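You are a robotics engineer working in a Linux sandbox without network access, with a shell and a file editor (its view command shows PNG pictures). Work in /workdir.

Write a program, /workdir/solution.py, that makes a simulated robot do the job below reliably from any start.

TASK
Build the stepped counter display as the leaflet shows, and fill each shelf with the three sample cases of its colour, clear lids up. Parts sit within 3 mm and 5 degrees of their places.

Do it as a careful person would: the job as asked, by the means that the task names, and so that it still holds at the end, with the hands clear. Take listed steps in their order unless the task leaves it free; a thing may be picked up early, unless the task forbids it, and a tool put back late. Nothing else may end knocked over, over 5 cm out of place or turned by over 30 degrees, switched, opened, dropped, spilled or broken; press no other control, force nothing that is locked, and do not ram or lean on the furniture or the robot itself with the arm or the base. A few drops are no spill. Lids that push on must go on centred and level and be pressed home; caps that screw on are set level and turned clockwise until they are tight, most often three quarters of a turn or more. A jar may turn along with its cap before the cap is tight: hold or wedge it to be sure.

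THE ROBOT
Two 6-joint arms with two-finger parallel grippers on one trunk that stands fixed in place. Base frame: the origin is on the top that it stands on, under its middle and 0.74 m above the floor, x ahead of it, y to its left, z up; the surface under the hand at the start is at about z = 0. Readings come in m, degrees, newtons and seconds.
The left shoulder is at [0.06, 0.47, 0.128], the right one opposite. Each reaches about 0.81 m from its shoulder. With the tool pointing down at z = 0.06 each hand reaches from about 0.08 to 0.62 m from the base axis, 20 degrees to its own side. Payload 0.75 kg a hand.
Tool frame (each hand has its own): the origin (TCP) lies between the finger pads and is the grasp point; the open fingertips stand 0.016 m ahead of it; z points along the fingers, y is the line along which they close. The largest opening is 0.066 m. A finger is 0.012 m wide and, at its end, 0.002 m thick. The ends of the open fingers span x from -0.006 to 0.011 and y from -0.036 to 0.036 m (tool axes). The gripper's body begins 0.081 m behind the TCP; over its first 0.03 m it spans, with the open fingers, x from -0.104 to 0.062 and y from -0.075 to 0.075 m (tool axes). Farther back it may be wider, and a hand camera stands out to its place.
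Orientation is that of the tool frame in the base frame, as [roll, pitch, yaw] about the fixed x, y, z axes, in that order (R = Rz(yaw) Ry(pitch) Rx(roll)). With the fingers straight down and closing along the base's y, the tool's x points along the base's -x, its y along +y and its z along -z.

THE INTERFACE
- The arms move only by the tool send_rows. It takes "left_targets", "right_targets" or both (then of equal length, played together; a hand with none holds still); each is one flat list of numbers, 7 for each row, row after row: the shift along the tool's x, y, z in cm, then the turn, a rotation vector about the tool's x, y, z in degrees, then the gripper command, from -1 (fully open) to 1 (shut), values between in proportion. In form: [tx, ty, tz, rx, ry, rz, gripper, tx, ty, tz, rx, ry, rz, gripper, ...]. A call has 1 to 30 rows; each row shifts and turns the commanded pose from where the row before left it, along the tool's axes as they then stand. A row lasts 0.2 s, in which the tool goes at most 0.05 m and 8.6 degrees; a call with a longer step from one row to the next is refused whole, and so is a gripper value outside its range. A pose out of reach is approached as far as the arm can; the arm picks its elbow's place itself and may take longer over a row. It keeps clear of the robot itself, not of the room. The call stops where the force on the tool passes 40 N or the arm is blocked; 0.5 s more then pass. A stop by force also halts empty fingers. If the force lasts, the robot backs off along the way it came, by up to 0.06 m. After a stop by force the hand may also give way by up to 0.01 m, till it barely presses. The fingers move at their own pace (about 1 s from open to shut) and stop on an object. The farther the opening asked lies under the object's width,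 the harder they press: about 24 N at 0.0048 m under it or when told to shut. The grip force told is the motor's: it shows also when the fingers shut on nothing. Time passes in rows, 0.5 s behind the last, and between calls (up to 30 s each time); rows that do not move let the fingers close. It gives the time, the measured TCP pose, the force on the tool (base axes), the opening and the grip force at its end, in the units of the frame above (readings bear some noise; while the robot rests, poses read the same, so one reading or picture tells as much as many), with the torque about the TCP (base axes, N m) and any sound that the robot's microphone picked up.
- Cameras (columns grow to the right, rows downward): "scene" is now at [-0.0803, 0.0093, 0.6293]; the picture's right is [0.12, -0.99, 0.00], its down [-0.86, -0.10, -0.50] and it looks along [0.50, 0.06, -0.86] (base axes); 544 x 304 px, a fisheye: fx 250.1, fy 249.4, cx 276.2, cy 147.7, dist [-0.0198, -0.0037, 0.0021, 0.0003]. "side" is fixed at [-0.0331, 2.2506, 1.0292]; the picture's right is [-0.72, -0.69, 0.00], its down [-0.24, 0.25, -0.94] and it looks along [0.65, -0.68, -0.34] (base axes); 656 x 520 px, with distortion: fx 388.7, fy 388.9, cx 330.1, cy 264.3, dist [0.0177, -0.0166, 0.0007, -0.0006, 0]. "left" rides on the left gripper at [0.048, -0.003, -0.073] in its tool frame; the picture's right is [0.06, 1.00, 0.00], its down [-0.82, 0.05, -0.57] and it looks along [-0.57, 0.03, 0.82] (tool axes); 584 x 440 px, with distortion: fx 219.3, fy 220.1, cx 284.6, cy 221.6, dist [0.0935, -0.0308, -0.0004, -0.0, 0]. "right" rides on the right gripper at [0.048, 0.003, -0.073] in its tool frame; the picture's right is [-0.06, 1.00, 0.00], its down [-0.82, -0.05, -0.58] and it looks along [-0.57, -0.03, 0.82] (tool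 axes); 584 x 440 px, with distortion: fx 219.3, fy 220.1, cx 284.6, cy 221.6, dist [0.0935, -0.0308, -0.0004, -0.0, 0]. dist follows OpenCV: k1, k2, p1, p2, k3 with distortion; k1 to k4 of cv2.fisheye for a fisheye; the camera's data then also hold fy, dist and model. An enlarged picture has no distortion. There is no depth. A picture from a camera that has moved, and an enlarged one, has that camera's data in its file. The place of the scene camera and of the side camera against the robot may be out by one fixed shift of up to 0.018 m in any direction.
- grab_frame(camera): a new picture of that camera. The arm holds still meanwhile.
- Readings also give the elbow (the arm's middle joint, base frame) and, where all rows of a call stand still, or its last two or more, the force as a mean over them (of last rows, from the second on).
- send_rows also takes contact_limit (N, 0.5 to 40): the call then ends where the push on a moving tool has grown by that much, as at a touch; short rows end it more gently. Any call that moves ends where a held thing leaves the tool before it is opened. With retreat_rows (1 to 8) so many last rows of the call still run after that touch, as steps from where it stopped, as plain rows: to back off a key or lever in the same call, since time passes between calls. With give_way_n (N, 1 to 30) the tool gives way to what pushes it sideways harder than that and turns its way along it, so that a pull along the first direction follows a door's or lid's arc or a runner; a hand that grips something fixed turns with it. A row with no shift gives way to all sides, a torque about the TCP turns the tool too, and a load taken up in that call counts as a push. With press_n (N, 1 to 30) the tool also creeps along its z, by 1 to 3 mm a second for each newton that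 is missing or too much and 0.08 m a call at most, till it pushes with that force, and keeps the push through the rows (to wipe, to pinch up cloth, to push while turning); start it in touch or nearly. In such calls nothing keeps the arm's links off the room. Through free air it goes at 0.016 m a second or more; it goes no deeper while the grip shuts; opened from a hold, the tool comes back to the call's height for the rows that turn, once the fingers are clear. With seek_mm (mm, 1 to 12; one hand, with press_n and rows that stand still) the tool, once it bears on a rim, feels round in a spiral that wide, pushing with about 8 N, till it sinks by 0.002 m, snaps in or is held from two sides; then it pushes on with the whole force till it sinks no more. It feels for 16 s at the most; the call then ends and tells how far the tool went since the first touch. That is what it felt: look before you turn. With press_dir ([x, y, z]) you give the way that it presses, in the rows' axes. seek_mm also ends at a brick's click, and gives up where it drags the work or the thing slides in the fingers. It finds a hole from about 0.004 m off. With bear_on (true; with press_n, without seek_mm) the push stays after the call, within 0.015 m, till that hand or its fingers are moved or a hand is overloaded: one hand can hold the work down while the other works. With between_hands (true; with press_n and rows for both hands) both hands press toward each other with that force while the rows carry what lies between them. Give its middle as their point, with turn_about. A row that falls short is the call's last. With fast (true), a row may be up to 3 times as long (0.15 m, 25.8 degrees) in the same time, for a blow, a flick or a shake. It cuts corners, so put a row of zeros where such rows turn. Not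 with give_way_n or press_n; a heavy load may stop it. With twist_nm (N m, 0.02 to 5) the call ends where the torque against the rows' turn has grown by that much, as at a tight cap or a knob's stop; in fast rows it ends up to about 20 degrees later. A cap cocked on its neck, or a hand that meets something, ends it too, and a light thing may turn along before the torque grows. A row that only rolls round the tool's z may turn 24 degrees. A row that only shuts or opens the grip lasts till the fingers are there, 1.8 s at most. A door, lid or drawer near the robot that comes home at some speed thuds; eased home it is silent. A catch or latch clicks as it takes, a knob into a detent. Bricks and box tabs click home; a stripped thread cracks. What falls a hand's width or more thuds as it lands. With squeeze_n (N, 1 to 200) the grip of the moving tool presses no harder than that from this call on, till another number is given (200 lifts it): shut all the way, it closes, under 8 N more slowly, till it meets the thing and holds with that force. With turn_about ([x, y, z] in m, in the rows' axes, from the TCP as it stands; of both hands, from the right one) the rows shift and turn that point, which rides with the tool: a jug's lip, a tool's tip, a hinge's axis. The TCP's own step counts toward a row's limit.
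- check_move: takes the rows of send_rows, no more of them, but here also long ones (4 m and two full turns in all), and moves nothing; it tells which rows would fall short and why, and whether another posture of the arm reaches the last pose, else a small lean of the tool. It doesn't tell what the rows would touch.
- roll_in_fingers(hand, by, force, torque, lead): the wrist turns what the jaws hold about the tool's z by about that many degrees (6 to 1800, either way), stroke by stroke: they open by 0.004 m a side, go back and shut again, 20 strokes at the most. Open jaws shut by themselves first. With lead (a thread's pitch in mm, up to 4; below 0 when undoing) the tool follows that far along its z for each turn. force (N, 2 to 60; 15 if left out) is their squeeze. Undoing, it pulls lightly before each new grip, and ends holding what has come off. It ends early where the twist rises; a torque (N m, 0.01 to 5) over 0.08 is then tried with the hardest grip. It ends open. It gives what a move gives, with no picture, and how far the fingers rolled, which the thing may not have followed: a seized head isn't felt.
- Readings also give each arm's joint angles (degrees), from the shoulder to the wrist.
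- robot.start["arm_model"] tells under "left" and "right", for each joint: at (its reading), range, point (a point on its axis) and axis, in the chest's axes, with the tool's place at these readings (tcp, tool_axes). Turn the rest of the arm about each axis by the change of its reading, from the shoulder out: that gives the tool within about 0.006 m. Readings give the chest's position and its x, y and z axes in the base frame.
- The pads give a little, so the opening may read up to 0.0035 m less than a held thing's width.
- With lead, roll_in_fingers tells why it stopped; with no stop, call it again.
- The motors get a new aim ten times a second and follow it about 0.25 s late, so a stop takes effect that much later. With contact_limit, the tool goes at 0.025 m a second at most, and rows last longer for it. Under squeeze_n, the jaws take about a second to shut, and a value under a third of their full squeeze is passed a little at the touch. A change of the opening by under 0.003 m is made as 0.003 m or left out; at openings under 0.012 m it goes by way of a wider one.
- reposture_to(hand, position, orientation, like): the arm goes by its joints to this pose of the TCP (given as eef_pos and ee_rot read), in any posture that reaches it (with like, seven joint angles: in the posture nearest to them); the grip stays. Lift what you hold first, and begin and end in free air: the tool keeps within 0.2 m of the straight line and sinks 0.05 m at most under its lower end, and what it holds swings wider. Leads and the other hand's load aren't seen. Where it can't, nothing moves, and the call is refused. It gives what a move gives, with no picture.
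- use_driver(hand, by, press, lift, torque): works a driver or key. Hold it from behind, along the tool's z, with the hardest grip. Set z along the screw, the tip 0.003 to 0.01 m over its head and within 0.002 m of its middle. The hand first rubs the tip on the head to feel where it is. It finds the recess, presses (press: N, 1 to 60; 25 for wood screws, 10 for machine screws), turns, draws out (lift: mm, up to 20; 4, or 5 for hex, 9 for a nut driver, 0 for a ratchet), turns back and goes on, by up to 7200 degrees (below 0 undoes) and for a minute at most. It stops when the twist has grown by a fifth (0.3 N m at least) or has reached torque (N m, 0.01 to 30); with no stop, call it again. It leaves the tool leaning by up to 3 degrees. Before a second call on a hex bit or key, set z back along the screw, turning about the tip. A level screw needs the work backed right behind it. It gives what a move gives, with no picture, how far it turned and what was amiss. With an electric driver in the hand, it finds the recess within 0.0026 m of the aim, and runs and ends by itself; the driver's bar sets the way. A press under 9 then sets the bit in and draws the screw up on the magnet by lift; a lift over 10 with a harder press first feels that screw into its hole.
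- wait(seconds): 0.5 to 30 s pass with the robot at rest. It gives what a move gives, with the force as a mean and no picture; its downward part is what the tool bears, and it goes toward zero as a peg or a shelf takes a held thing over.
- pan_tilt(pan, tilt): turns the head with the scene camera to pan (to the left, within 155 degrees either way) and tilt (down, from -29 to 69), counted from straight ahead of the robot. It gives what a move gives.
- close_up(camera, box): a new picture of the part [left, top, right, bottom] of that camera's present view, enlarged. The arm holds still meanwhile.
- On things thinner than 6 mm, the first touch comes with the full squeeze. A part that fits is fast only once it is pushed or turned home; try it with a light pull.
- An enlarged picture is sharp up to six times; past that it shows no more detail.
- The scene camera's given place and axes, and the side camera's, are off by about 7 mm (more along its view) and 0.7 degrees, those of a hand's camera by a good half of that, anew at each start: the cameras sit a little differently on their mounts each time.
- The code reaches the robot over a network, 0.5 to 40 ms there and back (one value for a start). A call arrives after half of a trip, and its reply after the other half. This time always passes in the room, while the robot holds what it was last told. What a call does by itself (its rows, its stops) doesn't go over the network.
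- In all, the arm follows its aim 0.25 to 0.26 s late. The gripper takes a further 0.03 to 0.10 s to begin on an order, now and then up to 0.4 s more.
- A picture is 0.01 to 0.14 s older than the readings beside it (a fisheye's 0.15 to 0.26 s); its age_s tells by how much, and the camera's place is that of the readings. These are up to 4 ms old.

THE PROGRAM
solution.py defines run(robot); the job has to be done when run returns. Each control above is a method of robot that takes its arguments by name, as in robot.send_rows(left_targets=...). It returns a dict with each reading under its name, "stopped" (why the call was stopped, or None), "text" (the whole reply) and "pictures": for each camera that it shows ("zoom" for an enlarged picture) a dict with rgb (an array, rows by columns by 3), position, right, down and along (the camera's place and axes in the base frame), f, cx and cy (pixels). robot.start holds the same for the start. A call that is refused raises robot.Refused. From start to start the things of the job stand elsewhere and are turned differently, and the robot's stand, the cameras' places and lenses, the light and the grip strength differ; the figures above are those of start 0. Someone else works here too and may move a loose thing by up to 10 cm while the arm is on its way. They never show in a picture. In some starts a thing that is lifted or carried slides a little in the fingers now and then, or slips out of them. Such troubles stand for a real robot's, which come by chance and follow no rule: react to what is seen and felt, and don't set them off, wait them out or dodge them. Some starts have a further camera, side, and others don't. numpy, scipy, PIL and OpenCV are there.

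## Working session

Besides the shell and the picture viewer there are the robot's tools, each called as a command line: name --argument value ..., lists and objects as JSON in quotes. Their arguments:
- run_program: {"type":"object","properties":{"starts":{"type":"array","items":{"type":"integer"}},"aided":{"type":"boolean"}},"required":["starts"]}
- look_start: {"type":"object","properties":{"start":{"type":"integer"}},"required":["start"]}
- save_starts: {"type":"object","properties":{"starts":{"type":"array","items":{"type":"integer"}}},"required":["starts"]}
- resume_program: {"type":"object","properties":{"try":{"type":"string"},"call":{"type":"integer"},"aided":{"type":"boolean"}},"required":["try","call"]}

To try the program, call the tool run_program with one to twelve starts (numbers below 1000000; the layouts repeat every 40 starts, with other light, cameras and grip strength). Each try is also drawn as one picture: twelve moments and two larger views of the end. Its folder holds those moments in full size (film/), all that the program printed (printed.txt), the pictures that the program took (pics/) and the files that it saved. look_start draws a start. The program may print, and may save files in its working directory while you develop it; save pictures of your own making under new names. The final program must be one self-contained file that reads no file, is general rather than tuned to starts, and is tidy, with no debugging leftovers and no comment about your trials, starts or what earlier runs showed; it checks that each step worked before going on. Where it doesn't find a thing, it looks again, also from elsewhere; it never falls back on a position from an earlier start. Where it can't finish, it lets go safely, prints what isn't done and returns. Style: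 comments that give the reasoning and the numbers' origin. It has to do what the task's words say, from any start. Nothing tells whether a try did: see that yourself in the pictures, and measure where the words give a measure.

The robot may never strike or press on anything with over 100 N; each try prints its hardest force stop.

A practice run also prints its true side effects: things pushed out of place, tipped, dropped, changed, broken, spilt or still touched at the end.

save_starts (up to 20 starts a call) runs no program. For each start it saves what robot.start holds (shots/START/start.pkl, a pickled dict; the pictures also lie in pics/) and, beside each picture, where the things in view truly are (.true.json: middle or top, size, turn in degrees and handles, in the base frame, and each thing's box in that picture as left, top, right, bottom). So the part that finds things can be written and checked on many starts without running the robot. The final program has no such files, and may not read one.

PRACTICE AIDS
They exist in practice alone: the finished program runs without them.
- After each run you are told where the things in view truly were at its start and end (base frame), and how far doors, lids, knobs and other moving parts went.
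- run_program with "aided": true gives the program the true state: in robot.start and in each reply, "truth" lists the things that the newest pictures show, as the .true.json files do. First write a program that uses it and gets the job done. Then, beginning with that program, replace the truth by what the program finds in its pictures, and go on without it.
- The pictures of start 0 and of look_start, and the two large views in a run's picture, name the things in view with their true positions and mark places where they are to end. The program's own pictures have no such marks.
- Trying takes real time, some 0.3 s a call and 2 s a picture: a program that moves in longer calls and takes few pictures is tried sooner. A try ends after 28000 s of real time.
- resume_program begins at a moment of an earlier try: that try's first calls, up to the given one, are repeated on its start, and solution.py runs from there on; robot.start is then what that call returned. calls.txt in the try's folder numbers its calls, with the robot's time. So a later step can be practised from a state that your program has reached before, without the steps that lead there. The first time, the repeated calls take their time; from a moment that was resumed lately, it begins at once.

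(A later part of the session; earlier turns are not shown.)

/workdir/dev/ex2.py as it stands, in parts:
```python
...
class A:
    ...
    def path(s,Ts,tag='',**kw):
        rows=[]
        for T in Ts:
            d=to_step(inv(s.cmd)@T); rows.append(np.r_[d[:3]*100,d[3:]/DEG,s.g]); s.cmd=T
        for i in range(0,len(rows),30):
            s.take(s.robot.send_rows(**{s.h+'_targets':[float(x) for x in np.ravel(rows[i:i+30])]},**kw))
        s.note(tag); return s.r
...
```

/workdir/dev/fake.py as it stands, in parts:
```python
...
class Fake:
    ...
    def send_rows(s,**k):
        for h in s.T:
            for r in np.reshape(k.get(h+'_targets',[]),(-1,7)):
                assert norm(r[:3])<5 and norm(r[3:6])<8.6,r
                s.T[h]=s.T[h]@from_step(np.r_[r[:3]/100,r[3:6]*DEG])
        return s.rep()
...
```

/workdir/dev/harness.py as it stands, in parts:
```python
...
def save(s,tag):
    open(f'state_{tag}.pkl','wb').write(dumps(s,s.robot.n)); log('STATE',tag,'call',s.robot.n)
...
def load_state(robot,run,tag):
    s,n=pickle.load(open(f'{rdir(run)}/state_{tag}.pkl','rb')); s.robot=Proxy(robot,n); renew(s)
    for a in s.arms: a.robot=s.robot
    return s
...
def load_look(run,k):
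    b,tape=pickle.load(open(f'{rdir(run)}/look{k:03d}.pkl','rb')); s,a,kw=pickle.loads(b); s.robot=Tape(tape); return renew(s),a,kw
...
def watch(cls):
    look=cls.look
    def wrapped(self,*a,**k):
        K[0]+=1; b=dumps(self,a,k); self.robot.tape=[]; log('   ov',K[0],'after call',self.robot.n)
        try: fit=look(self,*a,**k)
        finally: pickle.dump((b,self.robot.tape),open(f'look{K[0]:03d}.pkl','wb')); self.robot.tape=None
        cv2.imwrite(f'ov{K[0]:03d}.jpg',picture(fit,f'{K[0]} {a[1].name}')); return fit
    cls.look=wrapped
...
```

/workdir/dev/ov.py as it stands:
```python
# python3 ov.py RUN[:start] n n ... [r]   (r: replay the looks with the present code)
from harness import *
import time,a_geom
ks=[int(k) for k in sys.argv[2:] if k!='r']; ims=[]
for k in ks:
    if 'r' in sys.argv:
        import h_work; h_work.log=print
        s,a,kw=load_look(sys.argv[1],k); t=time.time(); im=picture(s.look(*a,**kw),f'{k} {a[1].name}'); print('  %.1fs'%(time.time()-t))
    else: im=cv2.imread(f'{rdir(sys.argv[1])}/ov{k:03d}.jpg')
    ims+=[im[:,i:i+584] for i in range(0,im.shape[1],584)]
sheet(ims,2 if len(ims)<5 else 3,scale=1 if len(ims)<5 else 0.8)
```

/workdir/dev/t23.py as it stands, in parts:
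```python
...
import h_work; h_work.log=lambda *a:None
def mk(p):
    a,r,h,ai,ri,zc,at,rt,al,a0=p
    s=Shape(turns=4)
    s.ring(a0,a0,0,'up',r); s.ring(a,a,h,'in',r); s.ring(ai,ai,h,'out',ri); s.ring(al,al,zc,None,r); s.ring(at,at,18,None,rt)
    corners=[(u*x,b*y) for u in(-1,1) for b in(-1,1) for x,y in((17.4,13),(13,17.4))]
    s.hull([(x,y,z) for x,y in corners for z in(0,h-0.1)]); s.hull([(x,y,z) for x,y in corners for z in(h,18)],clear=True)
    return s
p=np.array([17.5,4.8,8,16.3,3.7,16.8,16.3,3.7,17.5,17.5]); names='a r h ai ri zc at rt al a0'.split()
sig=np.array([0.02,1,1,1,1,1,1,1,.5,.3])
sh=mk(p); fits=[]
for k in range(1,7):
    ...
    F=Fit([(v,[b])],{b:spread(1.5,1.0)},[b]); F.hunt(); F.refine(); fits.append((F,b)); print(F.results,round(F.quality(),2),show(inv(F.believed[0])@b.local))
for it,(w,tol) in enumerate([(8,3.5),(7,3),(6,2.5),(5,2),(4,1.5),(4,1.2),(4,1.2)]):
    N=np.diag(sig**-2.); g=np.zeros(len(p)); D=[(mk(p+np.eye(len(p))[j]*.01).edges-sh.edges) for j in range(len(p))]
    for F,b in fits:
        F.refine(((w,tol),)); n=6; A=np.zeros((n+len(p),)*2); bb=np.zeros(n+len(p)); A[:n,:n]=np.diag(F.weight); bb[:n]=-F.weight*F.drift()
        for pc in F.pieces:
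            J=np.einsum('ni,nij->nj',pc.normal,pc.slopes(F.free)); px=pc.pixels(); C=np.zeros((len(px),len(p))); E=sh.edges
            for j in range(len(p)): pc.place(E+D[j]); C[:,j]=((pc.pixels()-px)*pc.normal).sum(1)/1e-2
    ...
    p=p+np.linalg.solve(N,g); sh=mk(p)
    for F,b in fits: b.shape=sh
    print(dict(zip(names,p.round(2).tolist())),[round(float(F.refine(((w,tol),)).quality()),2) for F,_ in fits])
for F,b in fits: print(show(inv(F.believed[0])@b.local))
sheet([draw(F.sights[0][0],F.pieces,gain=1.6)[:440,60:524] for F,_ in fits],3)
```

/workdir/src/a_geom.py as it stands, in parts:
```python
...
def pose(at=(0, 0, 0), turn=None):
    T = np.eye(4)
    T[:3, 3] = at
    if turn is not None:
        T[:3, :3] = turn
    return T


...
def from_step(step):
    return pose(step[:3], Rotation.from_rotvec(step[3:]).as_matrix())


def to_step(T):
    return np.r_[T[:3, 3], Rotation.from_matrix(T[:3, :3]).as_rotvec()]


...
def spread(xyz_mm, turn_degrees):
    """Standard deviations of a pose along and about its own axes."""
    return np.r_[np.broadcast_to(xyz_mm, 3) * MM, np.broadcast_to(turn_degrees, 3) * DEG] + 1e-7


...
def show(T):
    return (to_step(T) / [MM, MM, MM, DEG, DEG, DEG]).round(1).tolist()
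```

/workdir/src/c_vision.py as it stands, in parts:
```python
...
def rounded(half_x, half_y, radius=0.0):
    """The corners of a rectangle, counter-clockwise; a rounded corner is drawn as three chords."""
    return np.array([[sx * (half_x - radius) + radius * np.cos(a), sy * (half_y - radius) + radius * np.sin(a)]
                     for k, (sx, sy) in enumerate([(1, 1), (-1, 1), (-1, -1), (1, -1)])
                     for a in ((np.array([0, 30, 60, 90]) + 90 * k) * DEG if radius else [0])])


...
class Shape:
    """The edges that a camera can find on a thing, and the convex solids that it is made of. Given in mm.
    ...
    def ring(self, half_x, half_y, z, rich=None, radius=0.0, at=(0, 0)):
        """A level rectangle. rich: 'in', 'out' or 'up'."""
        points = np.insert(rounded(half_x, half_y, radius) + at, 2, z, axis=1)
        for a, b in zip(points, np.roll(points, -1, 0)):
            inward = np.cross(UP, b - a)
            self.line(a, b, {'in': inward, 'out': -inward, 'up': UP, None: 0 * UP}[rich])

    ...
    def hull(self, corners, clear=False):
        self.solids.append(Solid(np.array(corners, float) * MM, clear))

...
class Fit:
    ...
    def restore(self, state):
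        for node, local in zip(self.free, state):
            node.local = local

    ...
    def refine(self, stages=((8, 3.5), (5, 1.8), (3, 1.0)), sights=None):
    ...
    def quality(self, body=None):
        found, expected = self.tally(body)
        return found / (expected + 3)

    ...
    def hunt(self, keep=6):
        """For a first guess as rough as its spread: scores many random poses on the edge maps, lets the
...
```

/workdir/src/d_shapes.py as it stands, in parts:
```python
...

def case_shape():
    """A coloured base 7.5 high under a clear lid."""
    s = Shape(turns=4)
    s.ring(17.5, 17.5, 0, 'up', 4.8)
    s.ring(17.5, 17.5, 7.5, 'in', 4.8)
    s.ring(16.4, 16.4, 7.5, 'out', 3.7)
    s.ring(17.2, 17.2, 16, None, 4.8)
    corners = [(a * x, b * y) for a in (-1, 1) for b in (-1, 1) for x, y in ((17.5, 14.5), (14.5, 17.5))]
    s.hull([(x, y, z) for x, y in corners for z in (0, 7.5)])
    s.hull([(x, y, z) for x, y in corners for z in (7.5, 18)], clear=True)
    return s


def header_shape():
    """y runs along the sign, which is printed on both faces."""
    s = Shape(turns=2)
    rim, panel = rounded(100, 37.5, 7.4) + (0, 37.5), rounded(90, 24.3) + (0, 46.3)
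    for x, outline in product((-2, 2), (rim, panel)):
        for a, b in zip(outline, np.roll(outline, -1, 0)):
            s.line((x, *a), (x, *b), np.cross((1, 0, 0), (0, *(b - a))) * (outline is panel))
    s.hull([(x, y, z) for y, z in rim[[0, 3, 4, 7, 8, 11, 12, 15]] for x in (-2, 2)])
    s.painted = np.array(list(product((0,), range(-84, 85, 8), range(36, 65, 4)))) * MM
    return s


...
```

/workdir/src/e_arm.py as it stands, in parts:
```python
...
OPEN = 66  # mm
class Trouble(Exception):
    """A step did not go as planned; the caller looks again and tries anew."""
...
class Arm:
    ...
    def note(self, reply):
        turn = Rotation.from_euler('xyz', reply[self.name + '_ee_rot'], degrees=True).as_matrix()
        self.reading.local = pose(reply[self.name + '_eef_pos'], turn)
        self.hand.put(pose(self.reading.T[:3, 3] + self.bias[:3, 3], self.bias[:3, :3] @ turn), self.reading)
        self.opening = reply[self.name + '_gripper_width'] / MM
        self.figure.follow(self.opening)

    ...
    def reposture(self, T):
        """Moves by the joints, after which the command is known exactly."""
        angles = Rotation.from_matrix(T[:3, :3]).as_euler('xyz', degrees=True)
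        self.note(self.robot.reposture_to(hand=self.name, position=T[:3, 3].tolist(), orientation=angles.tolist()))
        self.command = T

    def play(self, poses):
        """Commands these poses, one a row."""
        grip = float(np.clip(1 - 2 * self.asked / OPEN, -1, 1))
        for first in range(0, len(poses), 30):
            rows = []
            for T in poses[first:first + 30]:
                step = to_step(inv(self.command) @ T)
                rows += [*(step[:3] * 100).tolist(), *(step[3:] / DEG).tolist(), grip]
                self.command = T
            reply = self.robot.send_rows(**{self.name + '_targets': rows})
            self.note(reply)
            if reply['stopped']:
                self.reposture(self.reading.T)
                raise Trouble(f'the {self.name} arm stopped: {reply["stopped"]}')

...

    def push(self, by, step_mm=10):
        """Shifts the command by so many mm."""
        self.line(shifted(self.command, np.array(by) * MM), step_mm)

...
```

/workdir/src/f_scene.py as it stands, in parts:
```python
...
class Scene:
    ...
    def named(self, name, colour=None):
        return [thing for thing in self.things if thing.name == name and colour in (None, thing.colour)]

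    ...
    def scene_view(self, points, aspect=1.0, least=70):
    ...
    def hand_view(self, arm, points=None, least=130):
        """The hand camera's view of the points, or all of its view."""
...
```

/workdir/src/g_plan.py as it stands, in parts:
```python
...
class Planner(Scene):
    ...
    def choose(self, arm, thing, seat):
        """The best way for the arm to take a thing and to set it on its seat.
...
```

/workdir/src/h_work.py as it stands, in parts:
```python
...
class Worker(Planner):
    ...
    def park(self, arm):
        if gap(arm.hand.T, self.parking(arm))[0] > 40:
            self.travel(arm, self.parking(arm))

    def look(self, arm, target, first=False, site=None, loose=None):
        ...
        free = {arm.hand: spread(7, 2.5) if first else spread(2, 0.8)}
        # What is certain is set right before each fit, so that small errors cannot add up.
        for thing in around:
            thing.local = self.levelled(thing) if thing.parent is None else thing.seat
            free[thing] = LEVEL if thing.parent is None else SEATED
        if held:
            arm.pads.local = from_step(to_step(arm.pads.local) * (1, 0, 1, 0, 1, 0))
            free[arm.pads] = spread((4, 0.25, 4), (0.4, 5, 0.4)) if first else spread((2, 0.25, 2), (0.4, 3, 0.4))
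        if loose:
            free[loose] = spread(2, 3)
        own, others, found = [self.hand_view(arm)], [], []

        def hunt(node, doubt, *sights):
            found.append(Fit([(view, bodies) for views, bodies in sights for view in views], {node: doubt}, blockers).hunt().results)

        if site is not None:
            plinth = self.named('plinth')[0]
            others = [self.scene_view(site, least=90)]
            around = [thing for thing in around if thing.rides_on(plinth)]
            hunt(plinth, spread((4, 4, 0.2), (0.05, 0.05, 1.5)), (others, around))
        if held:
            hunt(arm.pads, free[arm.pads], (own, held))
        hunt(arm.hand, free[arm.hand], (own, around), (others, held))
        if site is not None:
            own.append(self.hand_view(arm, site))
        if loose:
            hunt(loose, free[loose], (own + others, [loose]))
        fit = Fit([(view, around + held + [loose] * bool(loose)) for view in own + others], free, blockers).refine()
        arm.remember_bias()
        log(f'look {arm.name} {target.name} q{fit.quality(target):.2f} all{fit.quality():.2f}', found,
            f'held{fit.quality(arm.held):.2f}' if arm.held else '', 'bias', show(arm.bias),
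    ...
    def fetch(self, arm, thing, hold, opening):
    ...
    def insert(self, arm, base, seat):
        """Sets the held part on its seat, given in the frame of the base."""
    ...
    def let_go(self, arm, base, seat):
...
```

View /workdir/dev/v/t.png

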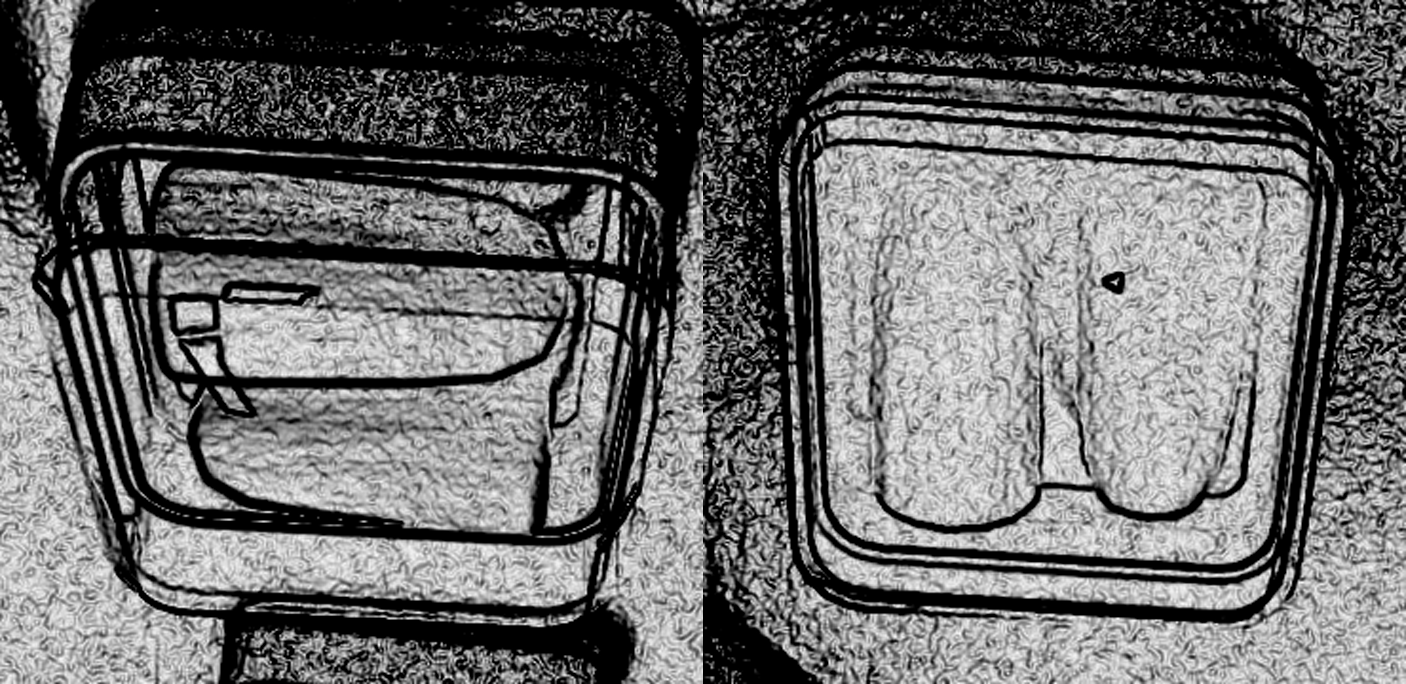

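```bash
cd /workdir/dev; python3 - <<'E'
s=open('t23.py').read()
a=s.index('def mk'); b=s.index('sh=mk(p); fits')
s=s[:a]+'''def mk(p):
    a,r,h,ai,z1,a2,z2,a3,z3,a0=p
    s=Shape(turns=4)
    for w,z,rich in((a0,0,'up'),(a,h,'in'),(ai,h,'out'),(a,z1,None),(a2,z2,None),(a3,z3,None)): s.ring(w,w,z,rich,r-(a-w))
    s.hull([(x,y,z) for x,y in rounded(17.2,17.2,5) for z in(0,h-0.1)]); s.hull([(x,y,z) for x,y in rounded(17.2,17.2,5) for z in(h,18)],clear=True)
    return s
p=np.array([17.5,4.8,8.8,16.35,15.5,16.77,17.27,15,18,17.4]); names='a r h ai z1 a2 z2 a3 z3 a0'.split()
sig=np.array([0.02,1,1,1,1,1,1,1,.3,.2])
'''+s[b:]
s=s.replace("for it,(w,tol) in enumerate([","for it,(w,tol) in enumerate([(8,3.5),(8,3),(7,2.5),(5,2),").replace("    print(dict(zip","    if it in(2,10): print(dict(zip").replace("    for F,b in fits: b.shape=sh\n","    for F,b in fits:\n        b.shape=sh\n        if it==3: F.restore(F.believed); F.hunt()\n")
open('t23.py','w').write(s)
E
python3 t23.py
```

```text
[103, 117, 66] 0.56 [-0.1, -0.1, -0.9, 0.9, -0.2, -0.4]
[102, 103, 99] 0.53 [-0.8, 0.3, -1.4, 1.0, 1.9, -0.8]
[82, 48, 44, 86, 43, 48] 0.5 [2.8, 0.4, 1.6, 0.7, -1.2, 0.3]
[90, 92, 91, 92, 78] 0.5 [-0.8, -0.1, -0.8, -2.4, 1.5, 1.3]
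[71, 94, 95, 99, 69, 37] 0.54 [3.7, -0.3, 2.3, -0.9, -2.0, 1.7]
[86, 87, 86, 88] 0.47 [0.5, -0.1, 0.4, -0.6, -0.2, -0.6]
{'a': 17.51, 'r': 4.79, 'h': 9.35, 'ai': 16.43, 'z1': 16.39, 'a2': 16.96, 'z2': 17.45, 'a3': 15.28, 'z3': 18.16, 'a0': 17.04} [0.65, 0.6, 0.58, 0.47, 0.63, 0.56]
{'a': 17.56, 'r': 4.88, 'h': 9.56, 'ai': 16.46, 'z1': 16.54, 'a2': 17.2, 'z2': 17.67, 'a3': 15.55, 'z3': 18.57, 'a0': 16.96} [0.68, 0.69, 0.7, 0.7, 0.73, 0.67]
[-0.1, -0.2, -1.9, 0.3, -1.0, -0.3]
[0.6, -0.0, 0.0, 1.7, -1.1, -1.3]
[2.5, 0.5, 0.5, 0.6, -1.3, 0.3]
[0.8, -0.6, 0.8, -1.2, -1.5, 0.9]
[3.2, -0.3, 1.1, -0.9, -1.9, 1.6]
[0.8, -0.1, -0.1, -1.0, -1.6, -0.5]
```

View /workdir/dev/v/t.png

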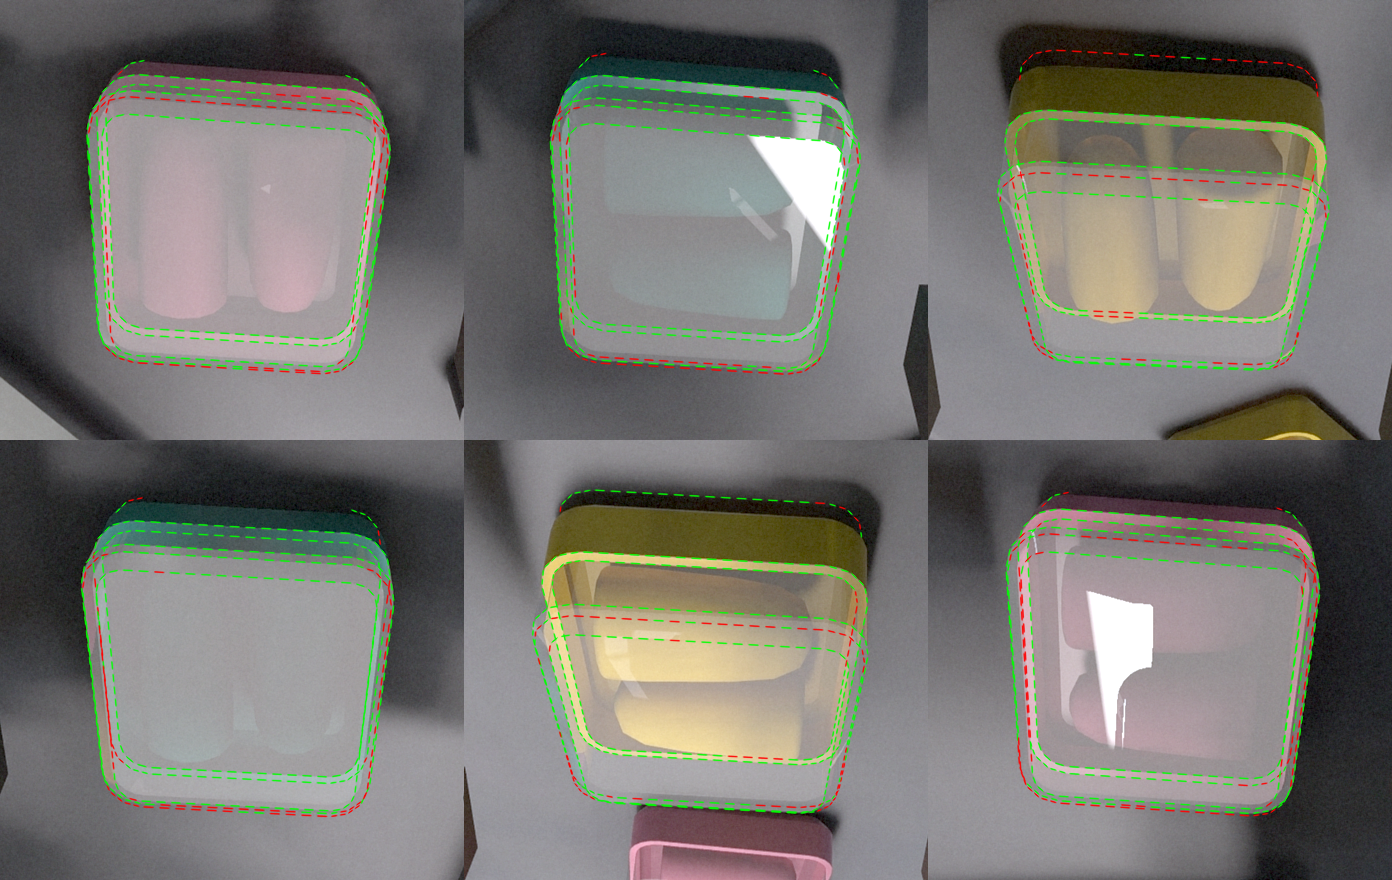

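```bash
cd /workdir/dev; python3 - <<'E'
s=open('t23.py').read()
s=s.replace("a3,z3,a0=p","a3,a0,z0=p; z3=18").replace("((a0,0,'up')","((a0,z0,'up')").replace("rounded(17.2,17.2,5) for z in(0,h-0.1)","rounded(17.2,17.2,5) for z in(z0,h-0.1)")
s=s.replace("[17.5,4.8,8.8,16.35,15.5,16.77,17.27,15,18,17.4]","[17.5,4.85,9,16.4,16,17.1,17.1,15.5,17.5,1.6]").replace("z2 a3 z3 a0'","z2 a3 a0 z0'").replace("1,1,.3,.2])","1,1,.1,1])")
s=s.replace("for it,(w,tol)","""for k in (3,4):
    s,a,kw=load_look(33,k); b=a[0].held; b.shape=sh; T=s.robot.t; s.robot.wait(); s.hand_view(a[0]); s.scene_view(a[3]); v=s.hand_view(a[0],a[3]); a[0].pads.local=pose(TIP)
    F=Fit([(v,[b])],{b:spread(1.5,1.0)},[b]); F.hunt(); F.refine(); fits.append((F,b)); print(F.results,round(F.quality(),2),show(inv(F.believed[0])@b.local))
for it,(w,tol)""").replace("for F,_ in fits],3)","for F,_ in fits],4,scale=0.8)")
open('t23.py','w').write(s)
E
python3 t23.py
```

```text
[144, 146, 96, 97, 93, 147] 0.64 [-0.1, -0.2, -1.2, 0.2, -0.7, -0.3]
[144, 143, 144, 114] 0.64 [0.8, -0.1, 0.8, 1.7, -1.0, -1.3]
[82, 87, 90] 0.5 [0.4, 0.9, -0.5, 0.2, -0.3, 0.8]
[149, 86] 0.65 [0.9, -0.6, 1.6, -1.3, -1.4, 0.9]
[104, 149, 147, 78, 75, 73] 0.7 [3.4, -0.3, 1.9, -0.9, -1.9, 1.6]
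[98, 87] 0.51 [-0.2, -0.6, -2.2, -1.5, -1.0, -0.4]
[156, 157, 156] 0.65 [-0.6, -0.1, -1.7, -0.5, -0.5, -0.7]
[158, 159] 0.59 [-0.8, -0.2, -1.5, -0.5, -0.4, -0.8]
{'a': 17.51, 'r': 4.85, 'h': 8.9, 'ai': 16.43, 'z1': 15.95, 'a2': 17.04, 'z2': 16.96, 'a3': 15.49, 'a0': 17.4, 'z0': 1.96} [0.67, 0.69, 0.58, 0.65, 0.73, 0.48, 0.7, 0.66]
{'a': 17.55, 'r': 4.86, 'h': 8.98, 'ai': 16.45, 'z1': 16.02, 'a2': 17.02, 'z2': 16.97, 'a3': 15.52, 'a0': 17.48, 'z0': 2.26} [0.71, 0.72, 0.73, 0.67, 0.73, 0.72, 0.73, 0.7]
[-0.1, -0.2, -1.4, 0.2, -0.9, -0.3]
[0.5, -0.0, 0.4, 1.8, -0.9, -1.3]
[2.4, 0.5, 1.1, 0.6, -1.2, 0.3]
[0.7, -0.6, 1.2, -1.2, -1.2, 0.8]
[3.2, -0.3, 1.8, -0.9, -1.8, 1.7]
[0.7, -0.1, 0.4, -1.1, -1.4, -0.5]
[-0.5, -0.1, -1.8, -0.5, -0.6, -0.7]
[-0.8, -0.2, -1.7, -0.6, -0.5, -0.7]
```

View /workdir/dev/v/t.png

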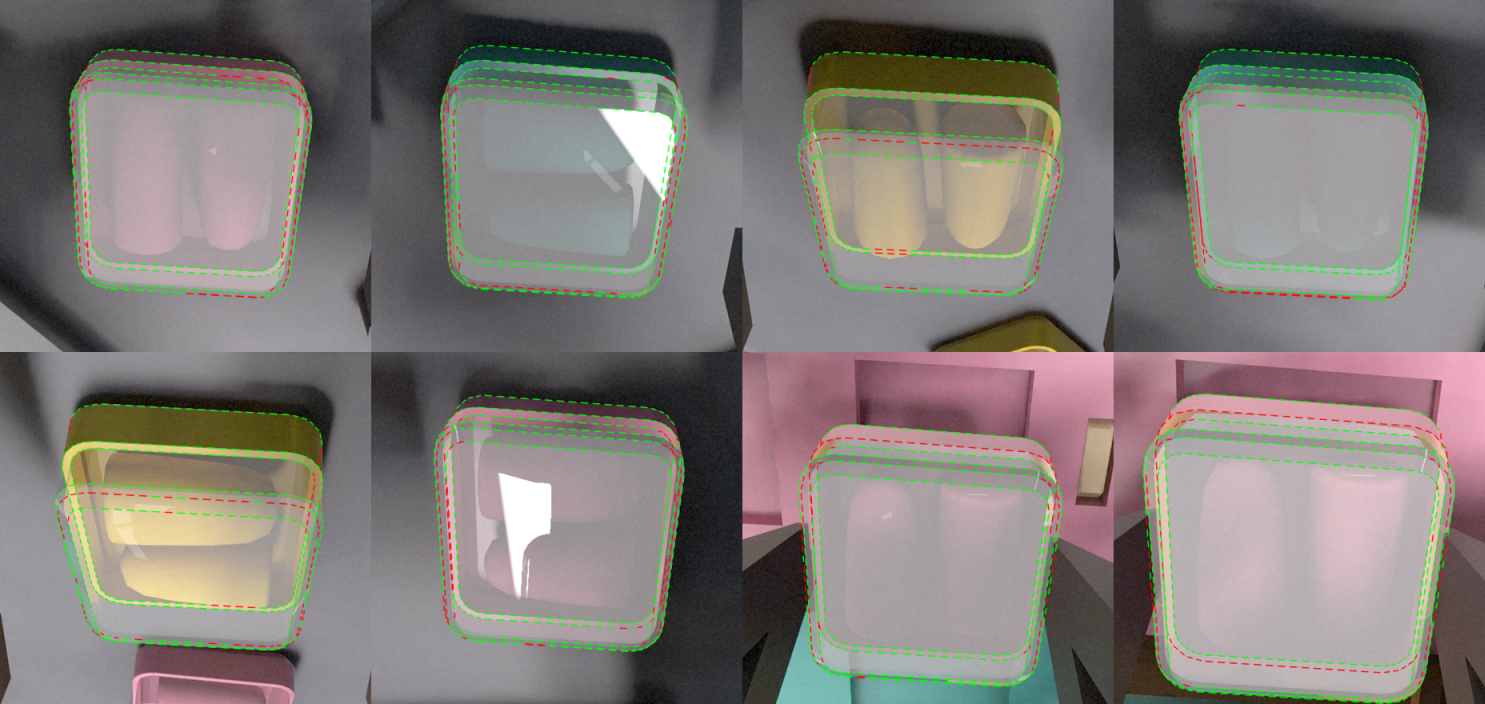

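```bash
cd /workdir; python3 - <<'E'
import re
s=open('src/d_shapes.py').read()
a=s.index('def case_shape'); b=s.index('def header_shape')
s=s[:a]+'''def case_shape():
    """A coloured base under a clear lid, each 9 high and bevelled at its outer face."""
    s = Shape(turns=4)
    for half, z, rich in ((17.5, 2.2, 'up'), (17.5, 9, 'in'), (16.4, 9, 'out'), (17.5, 16, None), (15.5, 18, None)):
        s.ring(half, half, z, rich, half - 12.65)
    corners = [(a * x, b * y) for a in (-1, 1) for b in (-1, 1) for x, y in ((17.5, 14.5), (14.5, 17.5))]
    s.hull([(x, y, z) for x, y in corners for z in (0, 9)])
    s.hull([(x, y, z) for x, y in corners for z in (9, 18)], clear=True)
    return s


'''+s[b:]
open('src/d_shapes.py','w').write(s)
s=open('src/e_arm.py').read()
a=s.index('    def play('); b=s.index('    def push(')
s=s[:a]+'''    def play(self, poses, step_mm=45, step_degrees=8):
        """Commands these poses, one a row; a longer step than given is split."""
        grip = float(np.clip(1 - 2 * self.asked / OPEN, -1, 1))
        rows = []
        for T in poses:
            way, start = to_step(inv(self.command) @ T), self.command
            count = int(max(np.divide(gap(start, T), (step_mm, step_degrees)))) + 1
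            for k in range(count):
                onward = start @ from_step(way * (k + 1) / count)
                step, self.command = to_step(inv(self.command) @ onward), onward
                rows.append([*(step[:3] * 100), *(step[3:] / DEG), grip])
        for first in range(0, len(rows), 30):
            reply = self.robot.send_rows(**{self.name + '_targets': np.ravel(rows[first:first + 30]).tolist()})
            self.note(reply)
            if reply['stopped']:
                self.reposture(self.reading.T)
                raise Trouble(f'the {self.name} arm stopped: {reply["stopped"]}')

    def line(self, T, step_mm=10):
        """Moves the command straight to T."""
        self.play([T], step_mm, 4)

'''+s[b:]
open('src/e_arm.py','w').write(s)
s=open('src/h_work.py').read()
s=s.replace('''            others = [self.scene_view(site, least=90)]
''','''            others = [self.scene_view(site, least=90)]
            own.append(self.hand_view(arm, site))
''').replace('''        if site is not None:
            own.append(self.hand_view(arm, site))
        if loose:''','''        if loose:''').replace("(own, around), (others, held))","(own[:1], around), (others, held))")
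open('src/h_work.py','w').write(s)
E
cd dev; python3 ov.py 33 3 4 5 7 9 r
```

```text
look left shelf q0.86 all0.80 [[273], [172], [181, 181, 181, 181]] held0.71 bias [4.7, 10.9, -0.2, -2.5, 1.5, 2.8] [-0.8, -0.2, 1.7, -0.5, 0.5, 0.7]
  1.2s
look left shelf q0.84 all0.77 [[261], [182, 77, 106, 77], [176]] held0.67 bias [5.4, 10.3, -0.2, -2.3, 1.4, 2.9] [-0.8, -0.1, 1.6, -0.5, 0.4, 0.7]
  1.0s
look left shelf q0.86 all0.67 [[232], [89, 81], [124]] held0.43 bias [4.8, 10.3, 0.3, -2.2, 1.3, 2.8] [5.1, -0.4, -2.5, -1.1, -16.9, 0.5]
  1.1s
look left shelf q0.64 all0.59 [[211], [66, 71, 65], [107]] held0.38 bias [5.6, 10.8, -0.2, -2.5, 1.4, 2.2] [5.5, 0.1, 0.6, 0.1, -23.5, 0.6]
  1.0s
look left shelf q0.75 all0.62 [[204], [72, 72], [111, 111]] held0.39 bias [5.5, 11.1, 0.3, -2.1, 1.2, 2.4] [5.5, 0.4, 0.4, 0.4, -23.4, 0.7]
  1.1s
```

View /workdir/dev/v/t.png

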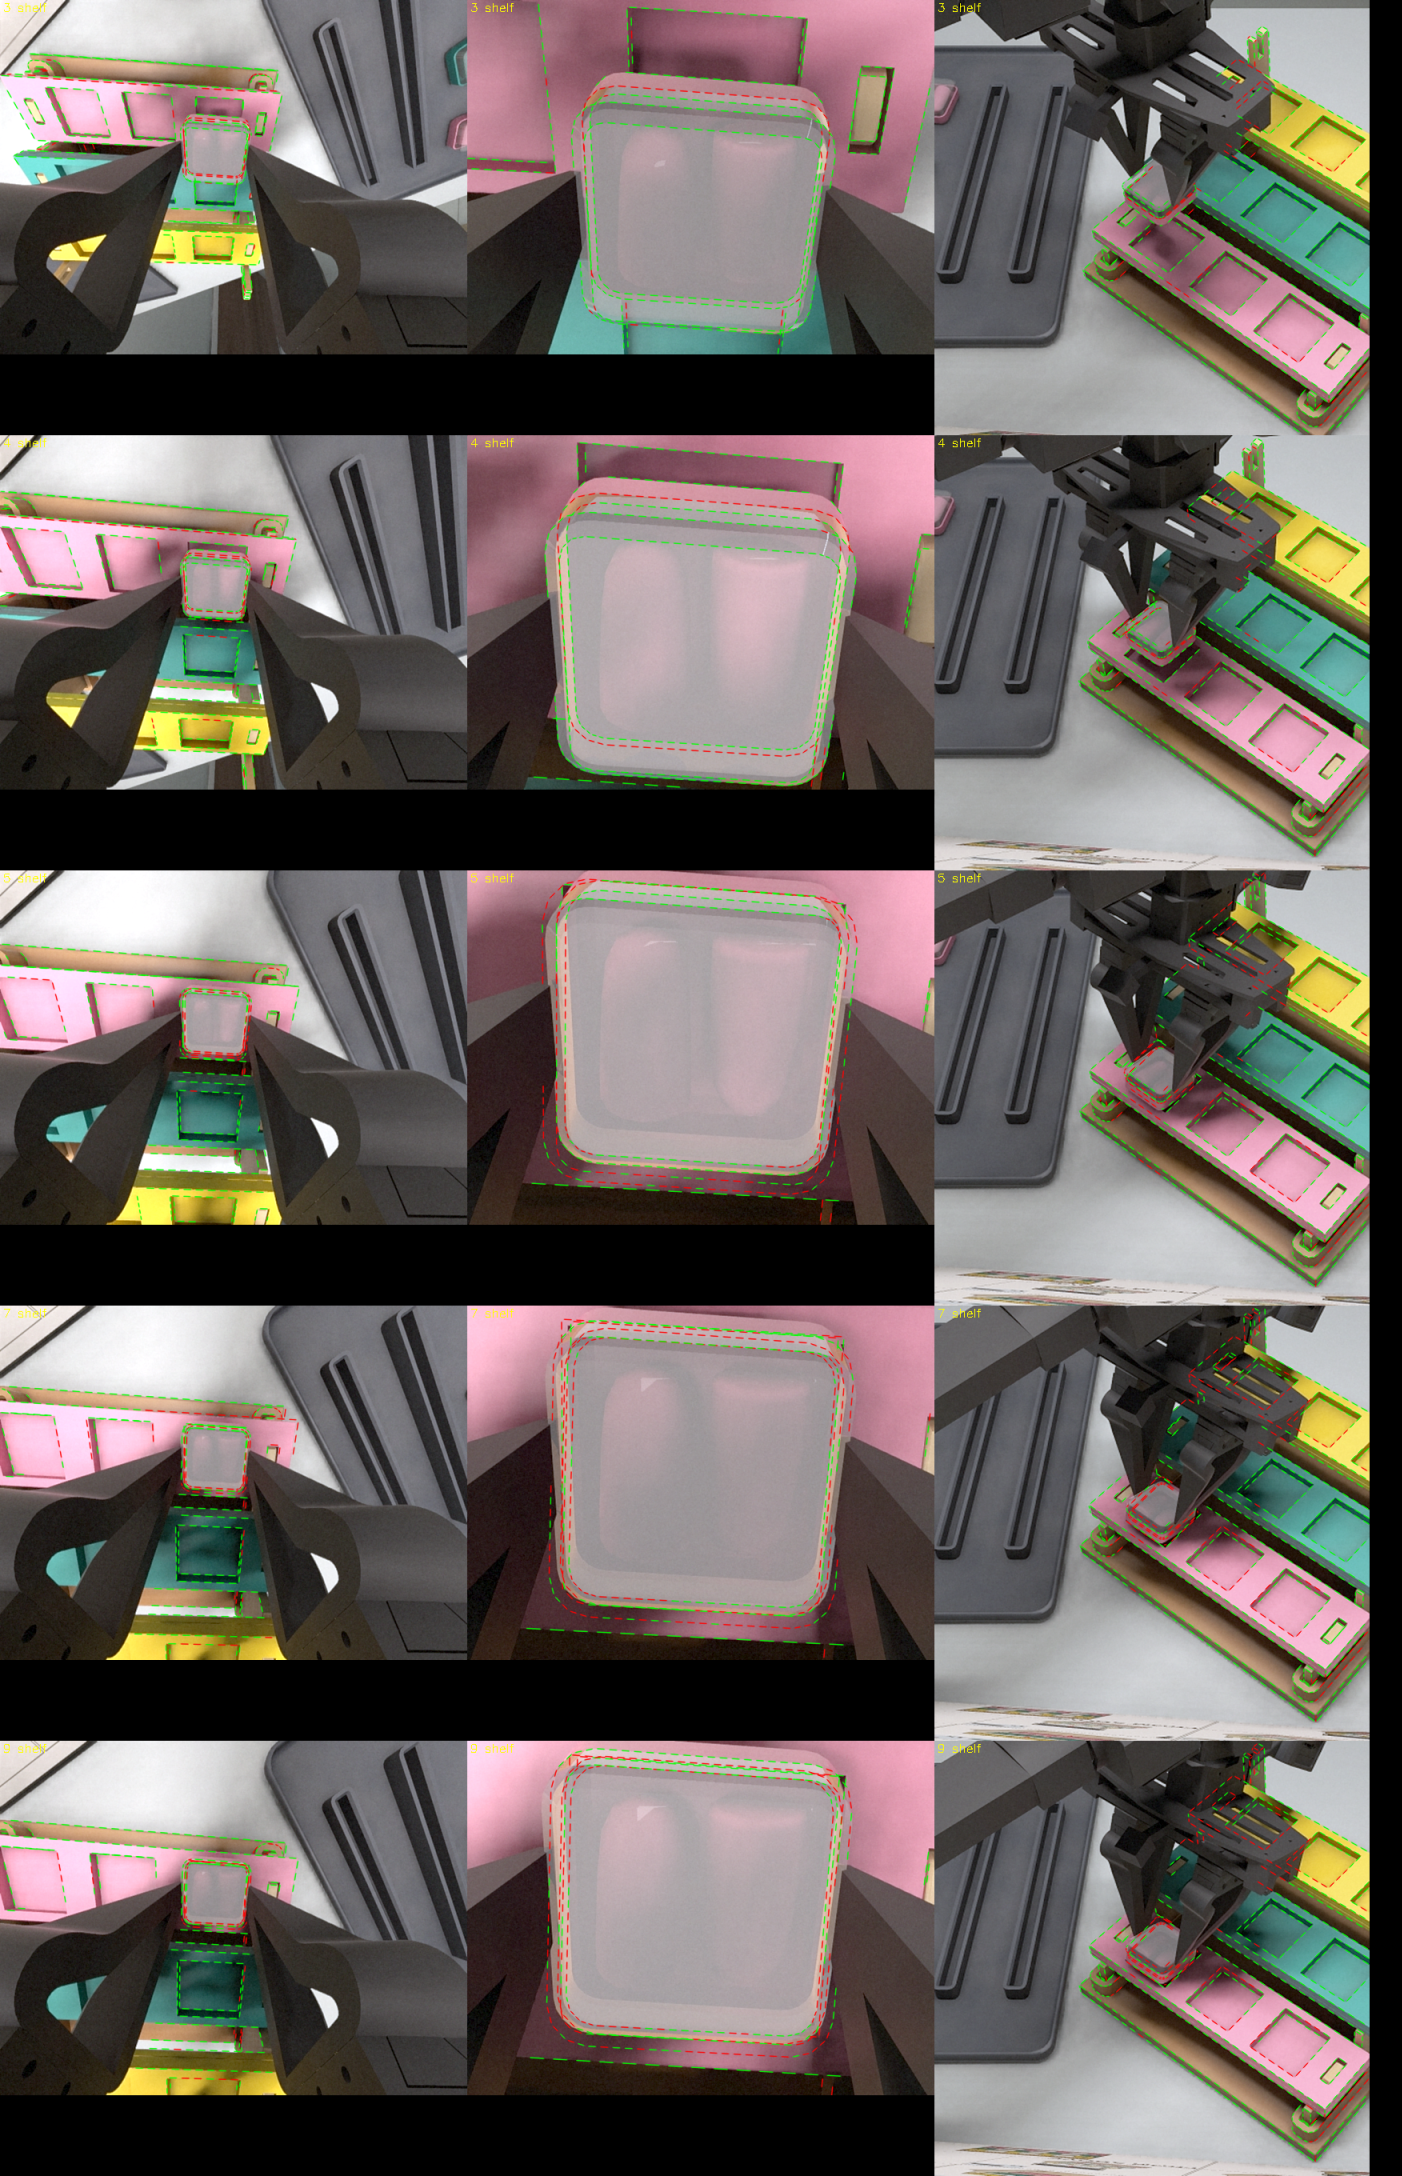

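```bash
cd /workdir; cat > solution.py <<'E'
import sys; sys.path.insert(0,'/workdir/dev')
from harness import *
from h_work import *
watch(Worker)
@guarded
def run(robot):
    s=load_state(robot,32,'shelves'); P=s.named('plinth')[0]
    for col in list(STEPS):
        S=s.named('shelf',col)[0]
        for b,y in zip(s.named('case',col),(54,-54,0)):
            m,hold,op,T=s.choose(s.left,b,S.T@pose((0,y*MM,POCKET_FLOOR*MM))); L=inv(S.T)@T; log(col,m,show(hold),op)
            s.fetch(s.left,b,hold,op); save(s,col+str(y))
            s.insert(s.left,S,L); s.let_go(s.left,S,L)
    s.park(s.left); save(s,'cases')
E
cat > dev/lg <<'E'
#!/bin/bash
# lg RUN[:start] [pattern] : the log without steering lines
r=${1%%:*}; s='*'; [[ $1 == *:* ]] && s=${1##*:}
grep -v "steer\|   ov \|  drag" /workdir/runs/$(printf %03d $r)_start$s/log.txt | grep -E "${2:-.}" | sed 's/, / /g' | cut -c1-${3:-210}
E
chmod +x dev/lg
```

```text
(no output)
```

resume_program --try "runs/032_start1" --call 358

```text
start 1: the program ran to its end; ended at 861 s after 487 calls; force stops 0; side effects: none; picture: runs/036_start1/film.png
truly, at the start (base frame, m): display plinth middle [0.498, -0.008, 0.011], turned 84.0 degrees; stepped cheek middle [0.48, 0.187, 0.055], turned 90.0 degrees; stepped cheek middle [0.48, 0.235, 0.055], turned 90.0 degrees; display shelf middle [0.508, -0.296, 0.009], turned 80.0 degrees; sample case middle [0.48, 0.345, 0.013], turned 83.0 degrees; sample case middle [0.555, 0.285, 0.013], turned 83.0 degrees; sample case middle [0.384, 0.284, 0.013], turned -45.0 degrees; display shelf middle [0.435, -0.283, 0.009], turned 80.0 degrees; sample case middle [0.563, 0.419, 0.013], turned -130.0 degrees; sample case middle [0.31, 0.346, 0.009],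 turned 131.0 degrees; sample case middle [0.48, 0.285, 0.013], turned 98.0 degrees; display shelf middle [0.581, -0.31, 0.009], turned 80.0 degrees; sample case middle [0.405, 0.345, 0.013], turned 98.0 degrees; sample case middle [0.423, 0.418, 0.013], turned -31.0 degrees; sample case middle [0.555, 0.345, 0.013], turned 88.0 degrees; header sign middle [0.374, -0.272, 0.042], turned 80.0 degrees
truly, at the end (base frame, m): display plinth middle [0.408, 0.004, 0.011], turned -128.0 degrees; stepped cheek middle [0.463, 0.073, 0.06], turned -128.0 degrees; stepped cheek middle [0.354, -0.066, 0.06], turned -128.0 degrees; display shelf middle [0.362, 0.04, 0.038], turned -128.0 degrees; sample case middle [0.329, -0.002, 0.046], turned 142.0 degrees; sample case middle [0.363, 0.04, 0.046], turned 142.0 degrees; sample case middle [0.396, 0.082, 0.046], turned 52.0 degrees; display shelf middle [0.403, 0.008, 0.06], turned -128.0 degrees; sample case middle [0.436, 0.05, 0.068], turned -38.0 degrees; sample case middle [0.37, -0.035, 0.068], turned 142.0 degrees; sample case middle [0.403, 0.008, 0.068], turned -128.0 degrees; display shelf middle [0.443, -0.024, 0.082], turned 52.0 degrees; sample case middle [0.477, 0.018, 0.09], turned 142.0 degrees; sample case middle [0.41, -0.066, 0.09], turned 52.0 degrees; sample case middle [0.443, -0.024, 0.09], turned 142.0 degrees; header sign middle [0.374, -0.272, 0.042], turned 80.0 degrees
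```

```bash
cd /workdir; dev/lg 36 'lower|PLACED|^pink|^teal|^yellow|^at|opening' 170;  dev/lg 36 'look' | awk '{print $3,$4,$5}' | tr '\n' ';' | cut -c1-1700;  dev/lg 36 'held' | grep -o 'held[0-9.]*' | tr '\n' ' '
```

```text
pink 1.0 [-4.5 0.0 27.0 -180.0 0.0 0.0] 52
at case [-0.0 0.2 -1.0 -0.0 0.4 -0.0]
opening 33.8
  lower [-0.1 0.2 11.1] [-0.1 0.2 8.6] [0.1 0.1 7.0] [-0.4 0.1 4.7] [-0.4 0.1 3.0] [-0.2 -0.2 1.1] [-0.5 -0.1 0.3]
PLACED case pink [-0.5 0.0 0.4 0.1 0.3 0.4]
pink 0.8818035287125306 [-0.0 -3.1 27.3 124.7 124.7 -5.4] 52
at case [-0.6 0.2 -0.6 0.0 -0.3 0.2]
opening 33.8
  lower [-0.2 -0.7 12.3] [0.4 0.4 8.8] [0.4 0.3 7.8] [0.4 0.4 6.1] [0.2 0.0 3.8] [0.2 -0.3 2.1] [0.2 -0.4 0.6]
  lower [-0.6 0.0 12.3] [-0.9 -0.7 11.3] [-0.5 -0.2 8.7] [-0.7 -0.1 7.4] [-0.7 0.1 6.2] [-0.4 0.8 3.9] [-0.8 -0.1 4.1] [-0.6 -0.7 3.1] [-0.8 -0.7 2.7]
  lower [0.8 1.6 8.8] [0.7 1.2 9.1] [0.4 0.5 7.2] [-0.2 -0.5 6.5] [-0.2 -0.9 4.3] [-0.5 -1.1 4.2] [-1.0 -1.2 4.3]
  lower [-0.3 -0.2 11.7] [-0.2 0.4 8.9] [-0.3 -0.2 9.1] [-0.3 -0.2 7.8] [-0.3 0.0 5.8] [-0.3 -0.4 4.8] [-0.0 -0.1 3.5] [-0.4 -0.3 2.8] [0.2 0.3 0.7]
PLACED case pink [0.5 -0.0 0.5 -0.2 0.3 -0.0]
pink 1.0 [-4.5 0.0 27.0 -180.0 0.0 0.0] 52
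at case [0.0 -0.5 0.5 -0.1 0.2 -0.1]
opening 33.8
  lower [-0.2 0.0 10.7] [-1.7 0.5 10.1] [-1.5 0.2 8.2] [0.0 -0.3 4.3] [0.9 -0.6 1.8] [0.9 -0.6 1.7] [-0.5 -0.2 1.6] [-0.7 -0.1 0.3]
PLACED case pink [-0.6 -0.2 0.3 0.1 0.3 0.2]
teal 0.8818035287125164 [-3.1 0.0 27.3 -179.8 0.0 7.9] 52
at case [0.0 0.1 -0.2 0.9 0.3 0.1]
opening 33.9
  lower [-1.0 0.5 14.7] [-1.3 0.4 11.9] [0.4 0.2 6.5] [-0.2 0.2 6.3] [-0.1 0.4 4.4] [-0.1 0.4 2.3] [0.6 0.4 0.3]
PLACED case teal [-0.4 0.5 0.5 0.1 0.4 -0.1]
teal 0.6220886007271542 [0.0 1.2 27.6 116.4 116.4 -20.5] 52
at case [-0.8 0.1 0.1 0.0 -0.4 -0.1]
opening 33.9
  lower [0.1 -0.0 12.3] [-0.1 -0.3 11.1] [-0.2 -0.1 8.5] [-0.0 -0.5 6.7] [0.4 0.6 4.1] [0.2 0.2 3.7] [-0.2 -0.2 2.0] [-0.0 -0.2 0.2]
PLACED case teal [0.0 -0.2 0.5 -0.4 -0.1 0.2]
teal 0.8206923189153219 [-1.7 0.0 27.5 -179.3 0.0 15.7] 52
at case [-0.5 0.2 -0.4 0.2 -0.2 0.2]
opening 33.8
  lower [0.4 -0.8 9.1] [-0.2 -0.5 9.2] [-0.5 -0.3 8.2] [0.0 -0.6 5.3] [-0.3 -0.5 4.9] [-0.3 -0.6 3.2] [-0.4 -0.6 1.2] [-0.3 -0.4 0.4]
PLACED case teal [-0.2 -0.5 0.5 -0.0 0.3 0.4]
yellow 0.46515205106956664 [4.1 -0.0 27.1 -173.9 0.0 46.6] 52
at case [0.1 -0.7 -0.3 -0.8 0.3 -0.1]
opening 33.8
  lower [0.4 0.9 10.5] [-0.4 1.2 10.5] [0.1 1.4 7.0] [-0.4 0.7 5.1] [0.7 0.3 1.8] [0.7 -0.1 0.2]
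PLACED case yellow [-0.1 -0.1 0.4 -0.0 0.4 -0.2]
yellow 0.6402002754659201 [0.0 1.2 27.6 116.4 116.4 -20.5] 52
at case [-0.7 -0.6 -0.8 -0.1 0.1 -0.1]
opening 33.8
  lower [-0.2 0.4 9.4] [-0.3 0.7 8.2] [-0.5 -1.2 8.2] [0.0 -0.8 4.7] [0.1 -0.2 2.2] [-0.1 -0.7 0.2]
PLACED case yellow [0.2 -0.2 0.5 -0.4 -0.2 -0.1]
yellow 0.5577744775204047 [2.7 -0.0 27.4 -175.7 0.0 39.0] 52
at case [-0.4 -0.3 0.1 -0.1 -0.4 -0.1]
opening 33.8
  lower [-2.0 0.8 13.5] [-1.3 0.6 10.6] [-0.2 0.5 5.5] [0.4 0.1 2.5] [0.4 0.0 0.5]
PLACED case yellow [0.4 -0.3 0.5 -0.3 0.4 0.3]
case q0.54 all0.57;case q0.57 all0.63;shelf q0.87 all0.80;shelf q0.88 all0.78;shelf q0.80 all0.75;shelf q0.78 all0.76;case q0.61 all0.69;case q0.61 all0.69;shelf q0.92 all0.74;shelf q0.85 all0.69;shelf q0.74 all0.59;shelf q0.88 all0.71;shelf q0.78 all0.69;shelf q0.86 all0.71;shelf q0.79 all0.71;shelf q0.86 all0.71;shelf q0.73 all0.61;shelf q0.82 all0.72;case q0.55 all0.64;case q0.60 all0.65;shelf q0.78 all0.73;shelf q0.87 all0.73;shelf q0.81 all0.72;shelf q0.83 all0.74;case q0.57 all0.57;case q0.58 all0.60;shelf q0.91 all0.75;shelf q0.91 all0.74;shelf q0.85 all0.73;shelf q0.87 all0.75;case q0.43 all0.51;case q0.58 all0.59;shelf q0.88 all0.74;shelf q0.82 all0.70;shelf q0.79 all0.68;shelf q0.76 all0.71;case q0.61 all0.63;case q0.60 all0.61;shelf q0.82 all0.70;shelf q0.82 all0.71;shelf q0.82 all0.73;shelf q0.82 all0.73;case q0.71 all0.67;case q0.72 all0.66;shelf q0.80 all0.72;shelf q0.76 all0.67;shelf q0.72 all0.66;shelf q0.72 all0.67;case q0.72 all0.69;case q0.68 all0.65;shelf q0.87 all0.73;shelf q0.83 all0.73;shelf q0.79 all0.70;shelf q0.76 all0.72;case q0.70 all0.70;case q0.69 all0.69;shelf q0.81 all0.71;shelf q0.80 all0.69;shelf q0.77 all0.68;shelf q0.78 all0.69;
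held0.68 held0.75 held0.68 held0.65 held0.67 held0.38 held0.64 held0.68 held0.69 held0.74 held0.70 held0.45 held0.74 held0.71 held0.71 held0.64 held0.68 held0.70 held0.59 held0.65 held0.63 held0.62 held0.66 held0.69 held0.57 held0.57 held0.56 held0.59 held0.65 held0.62 held0.62 held0.65 held0.57 
```

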